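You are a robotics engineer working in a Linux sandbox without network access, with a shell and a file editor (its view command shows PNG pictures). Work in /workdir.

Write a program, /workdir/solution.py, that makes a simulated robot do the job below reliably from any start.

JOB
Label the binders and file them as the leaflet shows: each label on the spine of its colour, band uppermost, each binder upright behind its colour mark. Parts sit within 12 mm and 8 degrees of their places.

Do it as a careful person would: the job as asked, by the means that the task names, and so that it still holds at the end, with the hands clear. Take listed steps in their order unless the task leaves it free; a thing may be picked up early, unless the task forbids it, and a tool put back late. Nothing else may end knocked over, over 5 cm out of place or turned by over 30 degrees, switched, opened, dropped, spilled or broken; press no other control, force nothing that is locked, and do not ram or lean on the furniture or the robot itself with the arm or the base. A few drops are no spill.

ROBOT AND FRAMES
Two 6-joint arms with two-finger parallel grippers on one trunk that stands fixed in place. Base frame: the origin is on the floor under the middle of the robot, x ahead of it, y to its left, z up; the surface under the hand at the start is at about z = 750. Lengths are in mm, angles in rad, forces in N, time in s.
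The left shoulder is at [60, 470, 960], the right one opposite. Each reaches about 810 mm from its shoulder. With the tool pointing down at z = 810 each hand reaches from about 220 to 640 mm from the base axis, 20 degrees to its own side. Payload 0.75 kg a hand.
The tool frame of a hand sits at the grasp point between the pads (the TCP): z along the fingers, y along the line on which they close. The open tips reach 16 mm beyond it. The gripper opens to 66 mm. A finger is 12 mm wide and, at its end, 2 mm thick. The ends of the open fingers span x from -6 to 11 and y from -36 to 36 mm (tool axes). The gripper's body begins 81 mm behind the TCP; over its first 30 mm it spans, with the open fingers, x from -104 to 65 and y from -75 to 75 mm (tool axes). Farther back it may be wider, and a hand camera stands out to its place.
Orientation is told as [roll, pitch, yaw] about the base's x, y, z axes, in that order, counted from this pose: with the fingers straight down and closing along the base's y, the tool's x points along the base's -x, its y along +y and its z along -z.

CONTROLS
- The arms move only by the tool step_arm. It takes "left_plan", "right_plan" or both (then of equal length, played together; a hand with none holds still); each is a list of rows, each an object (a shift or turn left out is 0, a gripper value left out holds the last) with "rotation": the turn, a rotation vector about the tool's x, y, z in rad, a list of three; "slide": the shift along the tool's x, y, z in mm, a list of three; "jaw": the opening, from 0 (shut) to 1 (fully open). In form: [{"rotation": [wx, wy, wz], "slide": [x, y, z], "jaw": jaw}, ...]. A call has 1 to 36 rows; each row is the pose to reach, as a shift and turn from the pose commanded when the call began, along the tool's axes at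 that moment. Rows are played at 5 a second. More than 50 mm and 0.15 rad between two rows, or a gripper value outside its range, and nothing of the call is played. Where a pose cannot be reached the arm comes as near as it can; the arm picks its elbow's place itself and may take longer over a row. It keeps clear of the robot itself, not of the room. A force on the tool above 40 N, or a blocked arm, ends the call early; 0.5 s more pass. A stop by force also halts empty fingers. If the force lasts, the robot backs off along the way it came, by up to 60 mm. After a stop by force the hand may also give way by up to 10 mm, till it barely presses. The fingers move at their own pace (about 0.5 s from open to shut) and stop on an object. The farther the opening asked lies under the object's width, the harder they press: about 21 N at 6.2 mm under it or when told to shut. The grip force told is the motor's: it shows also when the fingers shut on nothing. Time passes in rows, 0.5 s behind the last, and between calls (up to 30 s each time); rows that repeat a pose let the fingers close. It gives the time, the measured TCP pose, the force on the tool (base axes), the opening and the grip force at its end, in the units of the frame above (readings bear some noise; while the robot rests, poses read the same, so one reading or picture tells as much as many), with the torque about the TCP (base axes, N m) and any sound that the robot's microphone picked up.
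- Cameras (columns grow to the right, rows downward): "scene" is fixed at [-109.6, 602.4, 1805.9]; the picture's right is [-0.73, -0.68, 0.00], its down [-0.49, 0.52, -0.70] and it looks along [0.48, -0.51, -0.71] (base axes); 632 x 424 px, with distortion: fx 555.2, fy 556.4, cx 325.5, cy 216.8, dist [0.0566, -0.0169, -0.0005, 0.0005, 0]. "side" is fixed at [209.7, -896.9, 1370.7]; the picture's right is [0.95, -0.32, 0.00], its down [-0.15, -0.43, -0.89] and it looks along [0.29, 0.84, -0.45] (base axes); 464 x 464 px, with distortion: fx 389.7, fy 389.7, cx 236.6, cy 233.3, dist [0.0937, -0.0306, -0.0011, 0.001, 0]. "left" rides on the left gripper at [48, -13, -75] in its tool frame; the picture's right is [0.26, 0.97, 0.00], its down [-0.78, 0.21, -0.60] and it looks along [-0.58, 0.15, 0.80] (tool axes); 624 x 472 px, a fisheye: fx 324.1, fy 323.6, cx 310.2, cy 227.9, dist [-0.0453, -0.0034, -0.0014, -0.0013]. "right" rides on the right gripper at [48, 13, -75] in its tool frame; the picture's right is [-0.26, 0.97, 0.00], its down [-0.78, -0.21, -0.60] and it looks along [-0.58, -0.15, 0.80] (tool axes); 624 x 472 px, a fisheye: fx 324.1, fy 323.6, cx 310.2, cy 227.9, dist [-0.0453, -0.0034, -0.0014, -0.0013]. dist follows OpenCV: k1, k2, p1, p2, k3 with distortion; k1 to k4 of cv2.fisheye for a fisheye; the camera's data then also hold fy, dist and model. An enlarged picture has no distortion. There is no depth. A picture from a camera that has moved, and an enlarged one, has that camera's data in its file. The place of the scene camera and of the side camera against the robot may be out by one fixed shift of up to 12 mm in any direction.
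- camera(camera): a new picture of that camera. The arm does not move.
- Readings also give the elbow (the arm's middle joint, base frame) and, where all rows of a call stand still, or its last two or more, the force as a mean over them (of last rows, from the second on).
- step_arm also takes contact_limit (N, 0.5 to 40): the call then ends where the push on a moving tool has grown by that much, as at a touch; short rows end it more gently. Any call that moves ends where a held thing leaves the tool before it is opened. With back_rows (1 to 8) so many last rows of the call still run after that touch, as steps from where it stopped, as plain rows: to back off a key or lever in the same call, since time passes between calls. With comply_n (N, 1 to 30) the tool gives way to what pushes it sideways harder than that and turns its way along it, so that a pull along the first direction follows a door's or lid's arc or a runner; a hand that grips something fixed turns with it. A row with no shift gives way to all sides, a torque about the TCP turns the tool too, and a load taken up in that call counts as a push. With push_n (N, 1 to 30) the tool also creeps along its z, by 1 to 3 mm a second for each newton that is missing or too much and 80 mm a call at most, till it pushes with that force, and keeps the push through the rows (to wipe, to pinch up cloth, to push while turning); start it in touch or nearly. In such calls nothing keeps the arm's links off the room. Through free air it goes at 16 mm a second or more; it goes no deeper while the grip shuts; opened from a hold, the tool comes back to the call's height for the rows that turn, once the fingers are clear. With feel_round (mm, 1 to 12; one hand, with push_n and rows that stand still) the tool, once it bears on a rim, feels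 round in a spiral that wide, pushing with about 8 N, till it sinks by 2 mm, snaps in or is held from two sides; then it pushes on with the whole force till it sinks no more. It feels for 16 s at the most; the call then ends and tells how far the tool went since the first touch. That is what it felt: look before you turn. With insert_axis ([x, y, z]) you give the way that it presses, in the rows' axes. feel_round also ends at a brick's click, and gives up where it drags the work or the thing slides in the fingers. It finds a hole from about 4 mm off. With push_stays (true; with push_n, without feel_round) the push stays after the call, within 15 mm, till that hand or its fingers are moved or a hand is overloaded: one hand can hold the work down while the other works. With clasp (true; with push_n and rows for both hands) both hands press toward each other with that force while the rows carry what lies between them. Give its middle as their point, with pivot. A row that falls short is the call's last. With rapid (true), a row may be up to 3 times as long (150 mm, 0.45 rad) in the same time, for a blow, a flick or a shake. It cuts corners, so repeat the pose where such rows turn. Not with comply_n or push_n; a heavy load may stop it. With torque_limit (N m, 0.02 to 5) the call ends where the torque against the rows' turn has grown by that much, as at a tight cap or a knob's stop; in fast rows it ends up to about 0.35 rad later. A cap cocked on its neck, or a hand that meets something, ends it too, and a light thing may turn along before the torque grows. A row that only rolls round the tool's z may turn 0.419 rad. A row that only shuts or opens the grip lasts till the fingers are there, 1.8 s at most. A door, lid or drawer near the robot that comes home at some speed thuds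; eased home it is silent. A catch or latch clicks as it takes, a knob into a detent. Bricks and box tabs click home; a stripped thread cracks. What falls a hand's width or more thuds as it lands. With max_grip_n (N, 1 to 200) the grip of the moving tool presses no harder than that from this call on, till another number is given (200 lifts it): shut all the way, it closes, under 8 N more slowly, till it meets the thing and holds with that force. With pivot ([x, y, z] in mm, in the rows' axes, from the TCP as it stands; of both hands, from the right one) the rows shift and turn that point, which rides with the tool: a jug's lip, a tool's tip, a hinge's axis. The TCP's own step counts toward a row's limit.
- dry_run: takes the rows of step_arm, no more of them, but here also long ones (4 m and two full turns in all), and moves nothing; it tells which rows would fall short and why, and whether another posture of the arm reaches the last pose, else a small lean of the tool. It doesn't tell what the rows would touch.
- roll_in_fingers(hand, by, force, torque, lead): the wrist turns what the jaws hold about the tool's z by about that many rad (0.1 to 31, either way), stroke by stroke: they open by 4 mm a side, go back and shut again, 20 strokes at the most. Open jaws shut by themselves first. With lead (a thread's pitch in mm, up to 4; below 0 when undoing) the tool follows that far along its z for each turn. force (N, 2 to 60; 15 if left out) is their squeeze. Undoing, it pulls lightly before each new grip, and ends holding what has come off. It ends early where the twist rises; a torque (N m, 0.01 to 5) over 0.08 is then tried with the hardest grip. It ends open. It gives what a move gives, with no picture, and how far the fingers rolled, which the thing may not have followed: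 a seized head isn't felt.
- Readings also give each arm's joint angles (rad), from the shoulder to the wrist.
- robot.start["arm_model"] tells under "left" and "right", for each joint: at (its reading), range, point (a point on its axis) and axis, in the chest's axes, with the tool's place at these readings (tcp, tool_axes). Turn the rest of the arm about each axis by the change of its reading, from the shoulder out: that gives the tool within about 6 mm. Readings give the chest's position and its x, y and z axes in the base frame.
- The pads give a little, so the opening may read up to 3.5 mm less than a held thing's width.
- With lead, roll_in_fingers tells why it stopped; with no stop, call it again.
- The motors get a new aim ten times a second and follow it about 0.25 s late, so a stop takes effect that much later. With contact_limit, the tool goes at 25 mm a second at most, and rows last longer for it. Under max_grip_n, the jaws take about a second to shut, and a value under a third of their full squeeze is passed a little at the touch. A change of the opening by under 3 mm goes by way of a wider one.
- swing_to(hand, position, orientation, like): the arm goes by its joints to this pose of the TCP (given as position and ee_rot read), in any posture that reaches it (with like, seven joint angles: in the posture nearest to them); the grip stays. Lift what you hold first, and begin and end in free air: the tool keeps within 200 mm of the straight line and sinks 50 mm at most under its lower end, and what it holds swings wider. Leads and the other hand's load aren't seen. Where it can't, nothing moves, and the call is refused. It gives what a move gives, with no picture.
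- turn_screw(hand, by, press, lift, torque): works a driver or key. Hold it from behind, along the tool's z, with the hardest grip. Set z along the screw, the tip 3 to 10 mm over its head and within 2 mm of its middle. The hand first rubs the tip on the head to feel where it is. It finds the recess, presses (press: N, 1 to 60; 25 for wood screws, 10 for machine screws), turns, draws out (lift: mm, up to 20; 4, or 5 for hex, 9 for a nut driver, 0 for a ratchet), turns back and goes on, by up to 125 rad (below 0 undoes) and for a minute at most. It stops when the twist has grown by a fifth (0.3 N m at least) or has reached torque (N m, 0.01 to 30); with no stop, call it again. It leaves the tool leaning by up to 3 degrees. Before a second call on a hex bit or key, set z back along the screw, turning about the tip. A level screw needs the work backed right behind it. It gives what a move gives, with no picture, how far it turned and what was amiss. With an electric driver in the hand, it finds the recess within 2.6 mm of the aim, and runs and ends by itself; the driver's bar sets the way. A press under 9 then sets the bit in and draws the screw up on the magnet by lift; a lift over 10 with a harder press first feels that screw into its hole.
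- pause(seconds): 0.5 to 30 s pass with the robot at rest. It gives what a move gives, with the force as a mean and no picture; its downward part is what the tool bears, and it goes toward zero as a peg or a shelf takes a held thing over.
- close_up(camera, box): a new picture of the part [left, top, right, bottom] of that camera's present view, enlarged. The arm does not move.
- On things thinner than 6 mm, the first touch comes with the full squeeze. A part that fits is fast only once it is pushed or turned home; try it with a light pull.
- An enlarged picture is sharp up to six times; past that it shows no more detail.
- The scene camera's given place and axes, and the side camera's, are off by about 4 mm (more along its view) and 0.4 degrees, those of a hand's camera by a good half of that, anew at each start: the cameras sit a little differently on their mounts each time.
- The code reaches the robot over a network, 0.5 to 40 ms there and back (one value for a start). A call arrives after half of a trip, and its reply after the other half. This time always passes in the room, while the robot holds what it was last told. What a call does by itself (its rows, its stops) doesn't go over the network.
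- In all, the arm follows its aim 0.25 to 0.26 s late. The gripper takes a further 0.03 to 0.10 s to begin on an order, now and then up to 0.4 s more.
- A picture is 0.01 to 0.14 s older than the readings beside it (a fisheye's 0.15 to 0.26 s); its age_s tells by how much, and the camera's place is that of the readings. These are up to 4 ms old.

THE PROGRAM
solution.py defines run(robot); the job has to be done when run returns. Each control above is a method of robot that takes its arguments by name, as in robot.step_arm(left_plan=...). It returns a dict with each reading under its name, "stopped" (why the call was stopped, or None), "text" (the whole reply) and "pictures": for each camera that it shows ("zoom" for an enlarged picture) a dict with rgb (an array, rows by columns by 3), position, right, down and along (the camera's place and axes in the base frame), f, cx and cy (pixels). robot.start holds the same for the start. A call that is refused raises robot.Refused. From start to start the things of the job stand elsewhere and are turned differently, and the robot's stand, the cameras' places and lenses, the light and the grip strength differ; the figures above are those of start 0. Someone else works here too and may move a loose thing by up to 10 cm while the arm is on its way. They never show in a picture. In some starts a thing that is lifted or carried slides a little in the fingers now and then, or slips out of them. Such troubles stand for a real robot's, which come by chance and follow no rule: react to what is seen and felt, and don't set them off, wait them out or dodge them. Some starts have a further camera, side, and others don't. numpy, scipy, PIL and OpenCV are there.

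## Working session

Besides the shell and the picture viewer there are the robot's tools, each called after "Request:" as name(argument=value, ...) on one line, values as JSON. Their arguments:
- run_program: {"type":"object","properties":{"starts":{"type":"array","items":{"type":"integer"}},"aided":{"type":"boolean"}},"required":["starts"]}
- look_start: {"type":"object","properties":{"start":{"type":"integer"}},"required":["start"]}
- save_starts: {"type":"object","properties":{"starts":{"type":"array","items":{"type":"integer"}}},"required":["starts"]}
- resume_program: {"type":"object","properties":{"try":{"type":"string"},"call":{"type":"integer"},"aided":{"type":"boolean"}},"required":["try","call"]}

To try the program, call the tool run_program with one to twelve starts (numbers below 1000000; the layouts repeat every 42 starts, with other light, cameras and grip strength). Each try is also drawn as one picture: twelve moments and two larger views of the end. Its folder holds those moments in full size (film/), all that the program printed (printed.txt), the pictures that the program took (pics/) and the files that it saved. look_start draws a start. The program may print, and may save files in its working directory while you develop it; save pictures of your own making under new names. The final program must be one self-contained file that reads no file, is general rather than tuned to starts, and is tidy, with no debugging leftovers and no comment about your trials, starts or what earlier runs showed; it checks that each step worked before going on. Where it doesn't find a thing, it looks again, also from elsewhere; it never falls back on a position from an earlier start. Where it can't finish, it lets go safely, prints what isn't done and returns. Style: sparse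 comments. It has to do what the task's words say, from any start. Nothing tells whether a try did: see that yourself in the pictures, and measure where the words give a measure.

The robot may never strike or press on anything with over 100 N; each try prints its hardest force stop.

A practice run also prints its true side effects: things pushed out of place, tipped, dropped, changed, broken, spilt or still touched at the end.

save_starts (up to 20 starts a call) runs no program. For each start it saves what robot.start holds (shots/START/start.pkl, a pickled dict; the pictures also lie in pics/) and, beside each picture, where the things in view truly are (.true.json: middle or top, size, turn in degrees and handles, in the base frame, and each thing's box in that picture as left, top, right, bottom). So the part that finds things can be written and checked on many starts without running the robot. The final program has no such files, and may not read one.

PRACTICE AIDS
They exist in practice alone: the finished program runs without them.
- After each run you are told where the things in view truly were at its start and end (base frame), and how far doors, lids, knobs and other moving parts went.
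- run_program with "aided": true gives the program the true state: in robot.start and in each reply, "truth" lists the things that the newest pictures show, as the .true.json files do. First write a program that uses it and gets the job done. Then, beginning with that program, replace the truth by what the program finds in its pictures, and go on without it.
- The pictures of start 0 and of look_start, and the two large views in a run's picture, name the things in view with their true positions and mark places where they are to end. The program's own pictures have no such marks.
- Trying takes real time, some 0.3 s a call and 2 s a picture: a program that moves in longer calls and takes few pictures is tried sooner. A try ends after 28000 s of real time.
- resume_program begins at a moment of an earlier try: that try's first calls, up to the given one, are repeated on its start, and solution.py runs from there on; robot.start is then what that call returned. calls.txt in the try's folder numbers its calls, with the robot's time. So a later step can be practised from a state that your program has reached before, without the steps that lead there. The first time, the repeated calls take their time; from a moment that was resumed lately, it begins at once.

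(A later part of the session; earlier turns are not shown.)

```bash
cd /workdir; cat src/50_plan.py src/70_job.py
```

```text
# ----------------------------------------------------------------- planning

FINGER_BALLS = np.array([(3.5, 2, 11, 5), (2, 6, -2, 9), (0, 11, -18, 14), (-2, 17, -38, 20), (-2, 18, -62, 25)], float)
HAND_BALLS = np.array([(x, y, -93, 17) for x in (-22, 6) for y in (-60, -30, 0, 30, 60)]
                      + [(43, -12, -83, 25), (43, 12, -83, 25), (-60, 0, -122, 28), (-92, 0, -122, 28),
                         (0, 0, -125, 38), (0, 0, -160, 38), (0, 0, -200, 42)], float)
BINDER_BALLS = np.array([(x, 0, z, 12) for x in np.linspace(-103, 103, 8) for z in np.linspace(-160, -8, 6)])
ROOM = [box(np.eye(4), *span) for span in (
    ((-500, -1500, 0), (1500, 1500, TABLE)),
    ((-300, -650, 0), (182, 650, 835)),
    ((0, 410, 0), (125, 530, 1000)), ((0, -530, 0), (125, -410, 1000)),
    ((650, -320, 0), (1500, 900, 1040)), ((780, -320, 0), (1500, 900, 1200)),
    ((380, 560, 0), (1500, 1200, 830)),
    ((640, -1200, 0), (1500, -320, 900)), ((300, -1200, 0), (1500, -640, 900)), ((720, -1200, 0), (1500, -640, 1200)))]


def balls(arm, q, opening, load=None, fingers=True):
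    """Balls that cover the forearm, the hand and the binder that it holds."""
    elbow, T = chain(arm.side, q)[0], arm.fk(q)
    wrist = T[:, :3, 3] - HAND * T[:, :3, 2]
    local = [HAND_BALLS]
    if fingers:
        local += [(FINGER_BALLS + (0, opening / 2, 0, 0)) * (1, s, 1, 1) for s in (1, -1)]
    if load is not None:
        local.append(np.c_[apply(load, BINDER_BALLS[:, :3]), BINDER_BALLS[:, 3]])
    local = np.vstack(local)
    forearm = elbow[:, None] + (wrist - elbow)[:, None] * np.linspace(0.3, 0.85, 4)[:, None]
    return np.concatenate([apply(T, local[:, :3]), forearm], 1), np.r_[local[:, 3], [40] * 4]


def gaps(centres, radii, boxes):
    out = []
    for T, half in boxes:
        beyond = np.abs((centres - T[:3, 3]) @ T[:3, :3]) - half
        out.append((norm(np.maximum(beyond, 0), axis=-1) + np.minimum(beyond.max(-1), 0) - radii).min(-1))
    return np.stack(out, -1)


def comfort(arm, poses, boxes, opening=30, load=None, fingers=True):
    """Above 0 where the arm can go through the poses, and the higher the more room it has."""
    q = arm.ik(poses)
    room = min(slack(q).min() / 0.35, (q[:, 4].min() - 0.25) / 0.3)
    if room < 0 or (len(q) > 1 and np.abs(np.diff(q, axis=0)).max() > 2.5):
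        return min(room, -0.01)
    return min(room, gaps(*balls(arm, q, opening, load, fingers), boxes).min() / 25, 1.0)


def lever(arm, poses):
    """How far the held binder's middle is out from under the grip."""
    return norm((poses[:, :3, :3] @ apply(arm.load, (0, 0, -84)))[:, :2], axis=1)


def route(arm, goal, boxes, margin=28):
    """Joint angles that lead clear of the boxes to the goal, with a carried binder hanging from the grip."""
    ends = np.array([arm.q, goal])
    end_poses = arm.fk(ends)

    def measures(q):
        room = gaps(*balls(arm, q, arm.opening, arm.load), boxes)
        return room if arm.load is None else np.c_[room, margin + max(45, lever(arm, end_poses).min() + 10) - lever(arm, arm.fk(q))]

    at_ends = measures(ends)

    def free(q):
        away = norm(arm.fk(q)[:, None, :3, 3] - end_poses[:, :3, 3], axis=2) + 60 * np.abs(q[:, None] - ends).max(2)
        needed = np.minimum(margin, (at_ends - 3 + margin / 190 * np.maximum(away[..., None] - 20, 0)).min(1))
        return (measures(q) >= needed).all(1)

    def shortest(nodes, neighbours, known):
        cost = (np.abs(nodes[:, None] - nodes) * (2.5, 2.2, 1.8, 1, 1.2, 1)).max(2) + 0.05
        linked = cost.argsort(1).argsort(1) <= neighbours
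        cost *= linked | linked.T
        for (a, b), passable in known.items():
            cost[a, b] = cost[b, a] = cost[a, b] * passable
        for _ in range(600):
            before, way = dijkstra(cost, indices=0, return_predecessors=True)[1], [1]
            if before[1] < 0:
                return None
            while way[0]:
                way.insert(0, before[way[0]])
            for a, b in zip(way, way[1:]):
                if (a, b) not in known:
                    known[a, b] = free(np.linspace(nodes[a], nodes[b], int(np.abs(nodes[b] - nodes[a]).max() / 0.04) + 2)).all()
                    cost[a, b] = cost[b, a] = cost[a, b] * known[a, b]
            if all(known[pair] for pair in zip(way, way[1:])):
                return nodes[way[1:]]
        return None

    random, known = np.random.default_rng(1), {}
    q = arm.ik([shift(-back, 0, up) @ T for T in end_poses for up in (0, 50, 100, 160) for back in (0, 60, 130) if up or back])
    nodes = np.vstack([ends, q[(slack(q) > 0.1) & free(q)]])
    for scatter in (15, 50, 90, 130, 170, 170):
        way = shortest(nodes, max(16, 40 - len(nodes)), known)
        if way is not None:
            return shortest(np.vstack([ends, way[:-1]]), len(way), {}) if len(way) > 1 else way
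        t = np.clip(random.uniform(-0.2, 1.2, (600, 1)), 0, 1)
        T = arm.fk(ends[0] + t * (ends[1] - ends[0]))
        T[:300, :3, :3] = rot(2, random.normal(size=300) * scatter / 70) @ end_poses[(t[:300, 0] > 0.5).astype(int), :3, :3]
        T[:, :3, 3] += (random.normal(size=(600, 3)) * (0.7, 0.7, 0.8) + (-0.2, 0, 0.8)) * (scatter + 35)
        q = arm.ik(T)
        q = q[slack(q) > 0.1]
        nodes = np.vstack([nodes, random.permutation(q[free(q)])[:80]])
    if margin > 10:
        return route(arm, goal, boxes, margin - 9)
    raise NoWay(f'the {arm.side} arm finds no free way')


def viewpoint(arm, points, boxes, distance, avoid, seed, slant):
    """A tool pose from which the open hand's camera sees the points, away from the given places."""
    random, middle, n = np.random.default_rng(seed), points.mean(0), 1500
    toward = np.c_[random.normal(size=(n, 2)) * (0.4 - 0.3 * norm(slant)), -np.ones(n)] + random.choice([-1, 1], (n, 1)) * slant
    toward /= norm(toward, axis=1)[:, None]
    across = np.cross(toward, rot(2, random.uniform(-np.pi, np.pi, n))[:, 0])
    across /= norm(across, axis=1)[:, None]
    T = np.tile(np.eye(4), (n, 1, 1))
    T[:, :3, :3] = np.stack([np.cross(across, toward), across, toward], -1) @ rot(1, random.uniform(0.15, 0.45, n))
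    T[:, :3, 3] = middle - toward * distance * random.uniform(0.9, 1.15, (n, 1)) - T[:, :3, :3] @ arm.mount[:3, 3]
    q = arm.ik(T)
    usable = (slack(q) > 0.15) & (q[:, 4] > 0.4) & (gaps(*balls(arm, q, 66), boxes).min(1) > 30)
    T, q = T[usable], q[usable]
    if not len(T):
        raise Trouble(f'the {arm.side} hand finds no place to look from')
    view = arm.blank_view(arm.widest or arm.opening)
    shown = sample(view.clear, view.project(apply(inv(T @ arm.mount), points))).mean(1)
    score = shown - 0.08 * np.abs(q - arm.q).max(1)
    for k, tool in enumerate(T):
        score[k] -= hidden(apply(tool, arm.mount[:3, 3]), points[::4], boxes[len(ROOM):]).mean()
    for place in avoid:
        score += np.minimum(norm(T[:, :2, 3] - place[:2, 3], axis=1), 0.7 * distance) / distance
    return T[np.argmax(score)]


def viewpoint_with_load(arm, near, edges, blockers, boxes, avoid, seed):
    """A tool pose close to near from which many of the edges show past the held binder."""
    random, n = np.random.default_rng(seed), 2500
    spread = np.linspace(0, 1.3, n)[:, None] * (random.normal(size=(n, 6)) + (0, 0, 0, -0.6, 0, 0.5))
    T = np.tile(near, (n, 1, 1))
    T[:, :3, :3] = Rotation.from_rotvec(spread[:, :3] * (0.2, 0.2, 0)).as_matrix() @ rot(2, spread[:, 2] * 1.2) @ near[:3, :3]
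    T[:, :3, 3] += spread[:, 3:] * (120, 120, 60)
    q = arm.ik(T)
    usable = (slack(q) > 0.1) & (q[:, 4] > 0.3) & (lever(arm, T) < max(40, lever(arm, near[None])[0]))
    usable[usable] = gaps(*balls(arm, q[usable], arm.opening, arm.load), boxes).min(1) > 25
    T, q = np.concatenate([near[None], T[usable][:400]]), np.vstack([arm.ik(near), q[usable][:400]])
    view = arm.blank_view(arm.opening)
    counts = np.array([(view.shows(inv(camera), edges) & ~hidden(camera[:3, 3], edges[:, :3], blockers)).sum()
                       for camera in T @ arm.mount])
    to_near, from_here = ((np.abs(q - end) * (1.5, 1, 0.7, 1, 1, 0.6)).max(1) for end in (q[0], arm.q))
    score = np.minimum(counts / 65, 1) - 0.45 * to_near - 0.25 * from_here
    for place in avoid:
        score += np.minimum(norm(T[:, :3, 3] - place[:3, 3], axis=1), 120) / 120
    best = np.argmax(score); DBG('  look past', usable.sum(), 3 * counts[0], 3 * counts[best], T[best, :3, 3] - near[:3, 3], np.degrees(q[best] - q[0]))
    return T[np.argmax(score)]


TIP = shift(-3.7, 0, -15.3)


def lifted(T, height):
    return shift(z=height) @ T


def backed(T, distance):
    return T @ shift(z=-distance)


def spine_grip(lean):
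    return grasp((0, 0, -23), lean) @ TIP


def label_grip(lean):
    return grasp((-19, 0, -4.5), lean) @ TIP


def tipped(binder, angle):
    """A binder on the table, turned from spine up toward upright about its lower hole-end corner."""
    return binder @ shift(-111, 0, -168) @ pose(rot(1, -angle)) @ shift(111, 0, 168)


ENTRIES = ([(-98, 92), (-80, 48)], [(-84, 142), (-60, 87), (-40, 50)], [(-14, 209), (-14, 127), (-14, 52)])


def entry_poses(holder, k, entry):
    return [holder @ shift(0, y, z) @ slot_place(k) for y, z in entry + [(3, 48), (3, 17), (1, 8), (0, -1)]]


def top_grips(alongs, leans, depth):
    """Grips on a binder's top edge that keep the hand's body off it."""
    grips = [TOP_EDGE @ grasp((along, 0, -depth(lean)), lean, flip) @ TIP
             for along in alongs for lean in np.radians(leans) for flip in (False, True)]
    return [G for G in grips if gaps(apply(G, HAND_BALLS[:, :3]), HAND_BALLS[:, 3], [binder_box(np.eye(4))]) > 6]


def bulge(G):
    """How far the fingers' flanks stand out from a binder's middle plane, where its neighbour would be."""
    flanks = np.linspace([(8.2, 5.6, 15.3), (-0.7, 5.6, 15.3)], [(21, 30, -45), (-31, 30, -53)], 40).reshape(-1, 3)
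    x, _, z = apply(G, flanks * (1, 0, 1)).T
    return 11 + flanks[(x < 113) & (np.abs(z + 84) < 86), 1].max()


def best_of(options):
    """Of (room, cost, ...) tuples, the cheapest one among those with room enough."""
    return max(options, key=lambda option: min(option[0], 0.7) - option[1])


def by_cost(costs, things):
    return ((costs[k], things[k]) for k in np.argsort(costs, kind='stable'))


def first_good(options):
    """As best_of, for options that come cheapest first."""
    best = next(options)
    for option in options:
        if min(best[0], 0.7) - best[1] >= 0.7 - option[1]:
            break
        best = best_of([best, option])
    return best


def binder_room(T, boxes):
    return gaps(apply(T, BINDER_BALLS[:, :3]), BINDER_BALLS[:, 3], boxes[1:]).min() / 25


TIPPING_GRIPS = top_grips([-45], [20, 35, 50], lambda lean: 28)
FILING_GRIPS = [G for G in top_grips([0, -22, 22, -45, 45], range(-60, 61, 15), lambda lean: 23 * np.cos(lean) + 1) if bulge(G) < 33]
WALL_GRIPS = {side: [flat(111 * side, 12, 50, np.pi / 2) @ grasp((0, 0, 0), lean, flip) @ TIP
                     for lean in (0.6, 0.8, 1.0) for flip in (False, True)] for side in (1, -1)}
TIPPING = np.radians([0, 12, 24, 36, 48])


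# ------------------------------------------------------------------ choices
# Of hand, grip and place; each gives (room, cost, ...).

class Planner(Scene):

    def spine_choice(self, colour, station):
        boxes, binder = self.obstacles((colour,)), self.binders[colour]
        inward = -binder[:3, 0] * np.sign(binder[0, 0])
        exits = [[lifted(binder, 60), shift(*inward * back + 190 * Z) @ binder] for back in (40, 110, 180)]
        options = []
        for k, way in enumerate(exits if in_sorter(binder) else [[lifted(binder, 40)]]):
            for lean in (0.15, 0.3, 0.45, 0.6):
                for arm in (self.left, self.right)[:1 + (binder[1, 3] < 0)]:
                    room = min(comfort(arm, poses @ spine_grip(lean), boxes, 36, fingers=False)
                               for poses in ([binder, *way], [station, lifted(station, 70)]))
                    options.append((room, 0.2 * abs(lean - 0.3) + 0.02 * k, arm, spine_grip(lean), way))
        return best_of(options)

    def label_choice(self, colour, station):
        boxes = self.obstacles((colour,))
        options = []
        for arm in self.arms.values():
            for lean in np.radians([8, 15, 22, 30, 37]):
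                source = self.block @ label_place(self.labels[colour]) @ label_grip(lean)
                target = station @ shift(LABEL_ON_SPINE) @ label_grip(lean)
                room = min(comfort(arm, [source, lifted(source, 45)], boxes + [binder_box(station)], fingers=False),
                           comfort(arm, [target, lifted(target, 50)], boxes))
                options.append((room, 0.3 * abs(lean - 0.3) + 0.02 * (arm is self.left), arm, label_grip(lean)))
        return best_of(options)

    def press_choice(self, colour, station):
        place, boxes = station @ shift(LABEL_ON_SPINE), self.obstacles((colour,))
        return best_of((comfort(self.right, [place @ G, lifted(place @ G, 60)], boxes), 0.1 * apart(self.right.pose, place @ G)[1], G)
                       for G in (grasp((0, 0, 0), 0, flip) @ TIP for flip in (False, True)))

    def tipping_choice(self, colour, station):
        boxes = self.obstacles((colour,))
        room = min(binder_room(T, boxes) for T in (station, tipped(station, TIPPING[-1])))
        return best_of((min(room, comfort(self.right, [backed(station @ G, 60)] + [tipped(station, a) @ G for a in TIPPING] + [lifted(tipped(station, TIPPING[-1]) @ G, 35)], boxes, 40)),
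                        0.2 * abs(G[2, 2] + 0.57) + 0.05 * (G[2, 0] < 0), G) for G in TIPPING_GRIPS)

    def station_room(self, colour, station, *more):
        """How well the work that is left can be done on a binder that stands spine up here."""
        room = 1
        for choice in (self.tipping_choice, *more, *[self.press_choice] * (colour not in self.stuck),
                       *[self.label_choice] * (colour in self.labels)):
            if room > 0:
                room = min(room, choice(colour, station)[0])
        return room

    def station_choice(self, colour):
        places = grid([250, 280, 320], np.arange(-140, 21, 40), STAND_TOP, np.radians([-95, -78, -60]))
        return first_good((self.station_room(colour, flat(*place), self.spine_choice), cost, flat(*place))
                          for cost, place in by_cost(np.hypot(places[:, 0] - 255, places[:, 1] + 60) / 1000, places))

    def badly_placed(self, colour):
        room = self.station_room(colour, self.binders[colour])
        return room < 0.1 and self.station_choice(colour)[0] > room + 0.4

    def filing_choice(self, colour, holder):
        boxes = self.obstacles((colour, 'holder', *self.filed))
        filled = [box(holder, (-112, -90, 0), (112, 90, 213))]
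        ways = [np.array(entry_poses(holder, self.marks[colour], entry)) for entry in ENTRIES]
        clear = []
        for way in ways:
            front = apply(way[:2], BINDER_BALLS[:, :3]).reshape(-1, 3)
            front = front[apply(inv(holder), front)[:, 1] < -100]
            clear.append(gaps(front, 12, boxes[1:]).min() / 25 if len(front) else 1)
        pairs = [(k, G) for k in range(len(ENTRIES)) for G in FILING_GRIPS]
        ahead = apply(inv(np.array([ways[k][0] @ G for k, G in pairs]) @ self.right.mount), [apply(holder, (0, 0, 100))])[:, 0]
        costs = 0.25 * np.maximum(np.arccos(ahead[:, 2] / norm(ahead, axis=1)) - 0.5, 0)
        costs += [0.04 * k + abs(G[2, 3] + 84) / 500 + 0.15 * abs(G[2, 2]) for k, G in pairs]
        return first_good((min(clear[k], comfort(self.right, [*ways[k] @ G, backed(ways[k][-1] @ G, 45)], boxes + filled, fingers=False)),
                           cost, G, ENTRIES[k]) for cost, (k, G) in by_cost(costs, pairs))

    def drag_choice(self, target):
        """How to hold the holder's near wall, to draw it over the table to the target."""
        boxes = self.obstacles(('holder', *self.filed))
        own = holder_boxes(np.eye(4)) + [binder_box(slot_place(self.marks[colour])) for colour in self.filed]
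        feet = np.array([(x, y, 30) for x in (-112, 0, 112) for y in (-92, 0, 92)])
        way = np.array([self.holder] + line_of_poses(self.holder, target, 40, 0.2))
        free = gaps(apply(way, feet), 0, boxes[1:])
        clear = 1 if (free >= np.minimum(np.minimum(free[0], free[-1] if self.home is not None else 15), 15) - 2).all() else -1
        return best_of((min(clear, (gaps(apply(G, HAND_BALLS[:, :3]), HAND_BALLS[:, 3], own).min() + 8) / 25,
                            comfort(self.right, np.concatenate([backed(way[:1] @ G, 55), way @ G, backed(way[-1:] @ G, 55)]), boxes, 24)),
                        0.1 * abs(G[2, 2] + 0.7), G) for G in WALL_GRIPS[self.near_side])

    def pull_choice(self, colours):
        """Where to draw the holder so that the right hand reaches the slots of these colours."""
        axis, straight = self.holder[:3, 0] * self.near_side, (SHOULDER['right'] - self.holder[:3, 3]) * (1, 1, 0)

        def option(far, way):
            target = shift(*way * far / norm(way)) @ self.holder
            room = self.drag_choice(target)[0]
            for colour in colours:
                if room > 0:
                    room = min(room, self.filing_choice(colour, target)[0])
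            return room, far / 400, target

        return first_good(option(far, way) for far in range(30, 220, 15) for way in (axis, axis + straight / norm(straight), straight))

    def top_room(self, colour, place, G):
        return comfort(self.right, [lifted(place @ G, 40), place @ G, backed(place @ G, 60)], self.obstacles((colour,)), 40)

    def upright_choice(self, colour, first):
        """Where to set the binder down upright from the first grip, to take it up with the one for filing."""
        second, entry = self.filing_choice(colour, self.holder)[2:]
        before_slot = self.right.ik(entry_poses(self.holder, self.marks[colour], entry)[0] @ second)
        places = np.array([flat(*place) @ UPRIGHT for place in
                           grid([260, 310, 370], np.arange(-320, -39, 56), UPRIGHT_TOP, np.radians(np.arange(-180, 180, 20)))])
        travel = 1.5 * np.abs(self.right.ik(places @ second) - before_slot).max(1)
        travel += np.abs(self.right.ik(places @ first) - self.right.ik(self.binders[colour] @ first)).max(1)
        boxes = self.obstacles((colour,))
        return first_good((min(binder_room(T, boxes), self.top_room(colour, T, first), self.top_room(colour, T, second)), cost, T)
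                          for cost, T in by_cost(travel / 12, places))

    def free_places(self, arm):
        """Where the held binder can be stood on the table, nearest first."""
        held, boxes = arm.pose @ arm.load, self.obstacles()
        frame, height = (np.eye(4), STAND_TOP) if held[2, 2] > held[2, 0] else (UPRIGHT, UPRIGHT_TOP)
        now = held @ inv(frame)
        places = np.array([flat(*place) @ frame for place in around(level(now, height), 280, 35, 1.2, 0.4)])
        for _, T in by_cost(np.abs(arm.ik(places @ inv(arm.load)) - arm.q).sum(1), places):
            if binder_room(T, boxes) > 1 and comfort(arm, [lifted(T, 35) @ inv(arm.load), backed(T @ inv(arm.load), 60)], boxes) > 0.4:
                yield T
```

```bash
cd /workdir; cat src/60_scene.py
```

```text
# -------------------------------------------------------------------- scene

SURVEYS = {
    'binders': [(370, 280, 1190, 0, 0.1), (370, 180, 1180, 0, 0.1), (370, 400, 1180, 0, 0.1), (300, 300, 1130, 0, 0.35)],
    'block': [(340, -120, 1100, 0.4, 0.12), (330, -50, 1080, 0.6, 0.15), (380, -180, 1120, 0.2, 0.2)],
    'holder': [(370, -400, 1220, 0, 0.2), (380, -330, 1210, 0, 0.25), (400, -490, 1210, 0, 0.25), (300, -400, 1150, 0, 0.3)]}
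REST = {'left': grasp((330, 430, 1170), 0.2), 'right': grasp((330, -470, 1180), 0.2)}


def grid(xs, ys, z, yaws):
    return np.stack(np.meshgrid(xs, ys, z, yaws), -1).reshape(-1, 4)


def around(T, far, grain, turn, turn_step):
    steps, turns = np.arange(-far, far + 1, grain), np.arange(-turn, turn + 1e-6, turn_step)
    return grid(T[0, 3] + steps, T[1, 3] + steps, T[2, 3], yaw_of(T) + turns)


def level(T, z):
    return flat(T[0, 3], T[1, 3], z, yaw_of(T))


def spine_up(T):
    return T[2, 2] > 0.95


def in_sorter(T):
    return T[2, 3] > STAND_TOP + 4


class Scene:
    """Where things are, as the hand cameras last showed them."""

    def __init__(self, robot):
        self.robot = robot
        self.arms = {side: Arm(robot, side) for side in SHOULDER}
        self.left, self.right = self.arms['left'], self.arms['right']
        self.block = self.holder = self.sorter = None
        self.home, self.near_side = None, 1
        self.binders, self.labels, self.seen_by, self.last_seen = {}, {}, {}, {}
        self.laid, self.stuck, self.filed = set(), set(), set()
        self.marks = {colour: k for k, colour in enumerate(LEAFLET_MARKS)}

    def obstacles(self, without=()):
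        boxes = list(ROOM)
        if self.sorter is not None and 'sorter' not in without:
            boxes.append(box(self.sorter, (-90, -142, 0), (90, 142, 50)))
        if self.block is not None and 'block' not in without:
            boxes += [box(self.block, (-33, -115, -60), (33, 115, 0)), box(self.block, (-59, -100, -2), (0, 100, 0))]
        if self.holder is not None and 'holder' not in without:
            boxes += holder_boxes(self.holder)
        boxes += [binder_box(T) for colour, T in self.binders.items() if colour not in without and colour not in self.filed]
        return boxes + [binder_box(self.slot(colour), 3) for colour in self.filed if colour not in without]

    def slot(self, colour):
        return self.holder @ slot_place(self.marks[colour])

    def other(self, arm):
        return self.right if arm is self.left else self.left

    def go(self, arm, goal, jaw=None, without=()):
        other = self.other(arm)
        if goal is not REST[arm.side] and not other.colour:
            self.rest(other)
        boxes = self.obstacles(without)
        centres, radii = balls(other, other.q[None], other.opening)
        boxes += [box(shift(*c), -np.full(3, r), np.full(3, r)) for c, r in zip(centres[0, 9:], radii[9:])]
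        q = arm.ik(goal)
        if slack(q) < -0.08:
            raise Trouble(f'the {arm.side} arm does not reach there')
        pace = (40, 0.13) if arm.load is None else (30, 0.1)
        for _ in range(2):
            arm.follow(route(arm, q, boxes), *pace, jaw=jaw)
            far, angle = apart(arm.pose, goal)
            if far < 16 and angle < 0.08:
                return
            show(arm, 'fell short', goal)
            arm.anchor()

    def rest(self, arm):
        if arm.pose[1, 3] * np.sign(SHOULDER[arm.side][1]) < 300 or arm.pose[2, 3] < 1060:
            self.go(arm, REST[arm.side])

    def survey_views(self, arm, thing):
        for x, y, z, yaw, lean in SURVEYS[thing]:
            self.go(arm, flat(x, y, z, yaw) @ grasp((0, 0, 0), lean), arm.widest)
            yield arm.view()

    def calibrate(self, arm):
        """Finds how the camera sits on the hand from the outline of the open fingers."""
        side, best = arm.side, None
        for x, y, yaw in ((300, 330, 0.9), (290, 230, 1.2), (300, 420, 0.0)):
            sign = 1 if side == 'left' else -1
            self.go(arm, flat(x, sign * y, 1080, -sign * yaw) @ grasp((0, 0, 0), -0.3), jaw=66)
            fit = arm.picture().fit(finger_edges(arm.opening), lambda x: inv(MOUNT[side] @ nudged(x)),
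                                             np.diag(np.square([2, 2, 3, 0.004, 0.004, 0.004])), (22, 12, 6, 3))
            DBG('mount', side, fit.x[:3], round(fit.share, 2))
            if best is None or fit.share > best.share:
                best = fit
            if best.share > 0.62:
                break
        arm.mount = MOUNT[side] @ nudged(best.x)

    def blockers(self, without=()):
        boxes = [binder_box(T, -1) for colour, T in self.binders.items() if colour not in without and colour not in self.filed]
        return boxes + [binder_box(self.slot(colour), 5) for colour in self.filed if colour not in without]

    def guesses(self, arm, view, name, was, patches, places, grain=8, keep=4):
        """Where a level thing may be, and by how much that may be out: as it was, near there, and by a search."""
        if was is not None:
            if self.seen_by.get(name) is arm:
                yield [was], 4
            yield [was @ shift(x, y) for x in (0, -11, 11) for y in (0, -9, 9, -18, 18)], 10
        if places is None:
            places = around(was, 128, grain, 0.6, grain / 110)
        eye, found = arm.camera[:3, 3], view.search(arm.camera, patches, places, grain, keep)
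        yield [flat(*eye + (place[:3] - eye) * (places[0, 2] - eye[2]) / (place[2] - eye[2]), place[3]) for place in found], 21

    def see_binder(self, arm, view, colour, places=None):
        """Looks for a binder that stands spine up."""
        was = self.binders.get(colour)
        height = SORTER_TOP if was is None else was[2, 3]

        def model(T, eye):
            return binder_edges(colour, eye, 100 if height == SORTER_TOP else 168, colour in self.laid), self.blockers((colour,))

        for guesses, doubt in self.guesses(arm, view, colour, was, spine_patches(colour), places):
            fit = arm.locate(view, guesses, model, (doubt, doubt, 0.7, 0.03, 0.004, doubt / 250))
            if fit is None:
                continue
            ring = norm(fit.edges[:, :2] - (-71, 0), axis=1) < 8
            across = fit.agree[np.abs(fit.edges[:, 3]) < 0.5].sum()
            DBG('binder', colour, doubt, fit.count, round(fit.share, 2), fit.agree[ring].sum(), across, round(fit.strain), view=view, fit=fit, arm=arm, name=colour + ' binder')
            if fit.count >= 35 and fit.share > (0.5 if doubt < 5 else 0.6) and across >= 8 and (was is not None or fit.agree[ring].sum() >= 14):
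                self.binders[colour], self.seen_by[colour] = level(arm.believe(fit), height), arm
                return True
        return False

    def see_upright(self, arm, view, colour, anywhere=False):
        """Looks for a binder that stands upright on the table."""
        def model(T, eye):
            return upright_edges(colour, eye), self.blockers((colour,))

        for guesses, doubt in self.guesses(arm, view, colour, self.binders[colour] @ TOP_EDGE, upright_patches(colour), None):
            if doubt > 10 and not anywhere:
                break
            fit = arm.locate(view, guesses, model, (doubt, doubt, 0.7, 0.004, 0.004, doubt / 250))
            if fit is not None:
                DBG('upright', colour, doubt, fit.count, round(fit.share, 2), round(fit.strain), fit.place[:2, 3], view=view, fit=fit, arm=arm)
            if fit is not None and fit.count >= 45 and fit.share > 0.6:
                self.binders[colour], self.seen_by[colour] = level(arm.believe(fit), UPRIGHT_TOP) @ UPRIGHT, arm
                return True
        return False

    def look_at_upright(self, arm, colour):
        top = self.binders[colour] @ TOP_EDGE
        points = apply(top, patch([-95, -30, 30, 95], [-14, 14], [5, -110, -215])[0])
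        return self.look_at(arm, points, 300, lambda view: self.see_upright(arm, view, colour, True), slant=0.7 * top[:3, 1])

    def see_standing(self, arm, view, colour):
        return (self.see_binder if spine_up(self.binders[colour]) else self.see_upright)(arm, view, colour)

    def label_offset(self, arm, view, colour):
        """Where the label lies on its binder's spine, seen from the place that it is meant for."""
        place = self.binders[colour] @ shift(LABEL_ON_SPINE)
        fit = arm.locate(view, [place @ shift(x) for x in (0, -12, 12)], lambda T, eye: (field_edges(colour, 2), ()),
                         (10, 6, 0.2, 0.002, 0.002, 0.15))
        DBG('label', colour, fit.count, round(fit.share, 2), (inv(place) @ fit.place)[:2, 3], np.degrees(yaw_of(inv(place) @ fit.place)).round(1), view=view, fit=fit, arm=arm)
        if fit.count < 35 or fit.share < 0.6:
            raise Trouble(f'the {colour} label does not show on its spine')
        return inv(place) @ fit.place

    def find_binder(self, colour):
        if self.find_binders([colour]):
            raise Trouble(f'the {colour} binder is not to be seen')

    def find_binders(self, colours):
        places = grid(np.arange(330, 660, 8), np.arange(20, 620, 8), SORTER_TOP, np.arange(-0.8, 0.81, 0.08))
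        missing = list(colours)
        for colour in colours:
            self.binders.pop(colour, None)
        for view in self.survey_views(self.left, 'binders'):
            missing = [c for c in missing if not self.see_binder(self.left, view, c, places)]
            if not missing:
                break
        return missing

    def read_colours(self, arm, view, places):
        """Which colour shows at which of six places."""
        colours = list(LEAFLET_MARKS)
        pixels = view.project(apply(inv(arm.camera) @ places, patch([-4, 0, 4], [-4, 0, 4], 0)[0]))
        seen = np.median(sample(view.lab, pixels), axis=1)
        misfit = np.abs(wrap(np.arctan2(seen[:, 2], seen[:, 1])[:, None] - np.radians([TINTS[c][2] for c in colours])))
        shown = sample(view.clear, pixels).all(1) & (norm(seen[:, 1:], axis=1) > 8)
        rows, picks = linear_sum_assignment(misfit ** 2 * shown[:, None])
        if shown.sum() >= 5 and misfit[rows, picks][shown].max() < 0.45:
            return {colours[j]: k for k, j in zip(rows, picks)}
        return None

    def see_block(self, arm, view, places=None, again=False):
        """Looks for the label block; again means that it was the last thing that this arm saw."""
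        for guesses, doubt in self.guesses(arm, view, 'block', self.block, block_patches(self.labels), places):
            labels = self.labels if self.block is not None else self.read_colours(arm, view, guesses[0] @ BANDS)
            fit = labels is not None and arm.locate(view, guesses, lambda T, eye: (block_edges(labels), self.blockers()),
                                                    None if again and doubt < 5 else (20, 20, 0.3, 0.002, 0.002, 0.08))
            if not fit:
                continue
            DBG('block', doubt, fit.count, round(fit.share, 2), round(fit.strain), view=view, fit=fit, arm=arm, name='label block')
            if fit.count >= 50 and fit.share > 0.65:
                self.block, self.labels, self.seen_by['block'] = level(arm.believe(fit), BLOCK_TOP), labels, arm
                return True
        return False

    def find_block(self):
        places = grid(np.arange(300, 690, 8), np.arange(-300, 200, 8), BLOCK_TOP, np.arange(-1.0, 1.01, 0.08))
        if not any(self.see_block(self.right, view, places) for view in self.survey_views(self.right, 'block')):
            raise Trouble('the label block is not to be seen')

    def look_at(self, arm, points, distance, see, avoid=(), slant=(0, 0, 0)):
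        """Tries one viewpoint after another until see(view) succeeds."""
        tried = list(avoid)
        for attempt in range(3):
            tried.append(viewpoint(arm, points, self.obstacles(), distance * (1 + 0.2 * attempt), tried, attempt, slant))
            self.go(arm, tried[-1], arm.widest)
            if see(arm.view()):
                return True
        return False

    def look_at_block(self, arm, avoid=(), again=False):
        points = apply(self.block, patch([-50, -15, 25], np.linspace(-105, 105, 7), 1)[0])
        if not self.look_at(arm, points, 300, lambda view: self.see_block(arm, view, again=again), avoid):
            self.find_block()

    def align(self, arm):
        """Sees the block from two places, which tells how the hand is turned against the readings."""
        for _ in range(3):
            self.look_at_block(arm, [arm.pose], True)
            DBG('error', arm.side, arm.error * np.r_[[1000] * 6, 1, 1, 1], np.sqrt(np.diag(arm.doubt))[5] * 1000)
            if arm.doubt[5, 5] < 0.02 ** 2:
                break

    def holder_blockers(self, T, without=None):
        return holder_cores(T) + [binder_box(T @ slot_place(self.marks[c]), 6) for c in self.filed if c != without]

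    def see_holder(self, view, places=None):
        arm, edges, best = self.right, holder_edges(), None
        for guesses, doubt in self.guesses(arm, view, 'holder', self.holder, holder_patches(), places, 12, 12):
            fit = arm.locate(view, guesses, lambda T, eye: (edges, self.holder_blockers(T)), (doubt, doubt, 0.3, 0.002, 0.002, doubt / 250))
            if fit is None:
                continue
            DBG('holder', doubt, fit.count, round(fit.share, 2), round(fit.strain), view=view, fit=fit, arm=arm, name='binder holder')
            if best is None or fit.merit > 1.15 * best.merit:
                best = fit
            if best.count >= 70 and best.share > 0.7 and doubt < 5:
                break
        if best is None or best.count < 70 or best.share < 0.55:
            return False
        self.holder, self.seen_by['holder'] = level(arm.believe(best), TABLE), arm
        return True

    def glimpse_holder(self, view):
        """Whether what little shows of the holder agrees with the last sight of it."""
        arm, edges = self.right, holder_edges()
        fit = arm.locate(view, [self.holder], lambda T, eye: (edges, self.holder_blockers(T)))
        if fit is None:
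            return True
        DBG('holder glimpse', fit.count, round(fit.share, 2), round(fit.strain), view=view, fit=fit, arm=arm, name='binder holder')
        if fit.count >= 30 and fit.share > 0.55:
            self.holder = level(arm.believe(fit), TABLE)
        return fit.shown.sum() < 50 or fit.share > 0.35

    def holder_unmoved(self, view):
        before = self.holder
        return self.see_holder(view) and apart(before, self.holder)[0] < 18

    def look_past_binder(self, near):
        """Sees the holder from a pose close to near(), with a binder in the right hand."""
        arm, tried = self.right, []
        for attempt in range(5):
            edges, blockers = moved(self.holder, holder_edges()[::3]), self.holder_blockers(self.holder)
            tried.append(viewpoint_with_load(arm, near(), edges, blockers, self.obstacles(), tried, attempt))
            try:
                self.go(arm, tried[-1])
            except NoWay:
                continue
            if self.holder_unmoved(arm.view(top=True)):
                return True
        return False

    def see_filed(self, view, colour):
        """Where a binder stands, seen from the place that it is meant for."""
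        top = self.slot(colour) @ TOP_EDGE
        fit = self.right.locate(view, [top @ shift(0, y, z) for z in (0, 20) for y in (0, -6, 6)],
                                lambda T, eye: (upright_edges(colour, eye), self.holder_blockers(self.holder, colour)),
                                (5, 4, 4, 0.02, 0.04, 0.02))
        if fit is None:
            return None
        off = inv(top) @ fit.place
        DBG('filed', colour, fit.count, round(fit.share, 2), off[:3, 3], np.degrees(rotvec(off)), view=view, fit=fit, arm=self.right)
        return off if fit.count >= 30 and fit.share > 0.45 else None

    def look_at_holder(self, avoid=()):
        points = apply(self.holder, [(x, y, z) for x in (-110, -40, 40, 110) for y, z in DIVIDER[[0, 3, 5, 7, 9]]])
        return self.look_at(self.right, points, 290, self.holder_unmoved, avoid)

    def find_holder(self):
        places = grid(np.arange(350, 760, 12), np.arange(-640, -190, 12), TABLE, np.arange(-np.pi, np.pi, 0.13))
        if not any(self.see_holder(view, places) for view in self.survey_views(self.right, 'holder')):
            raise Trouble('the holder is not to be seen')
```

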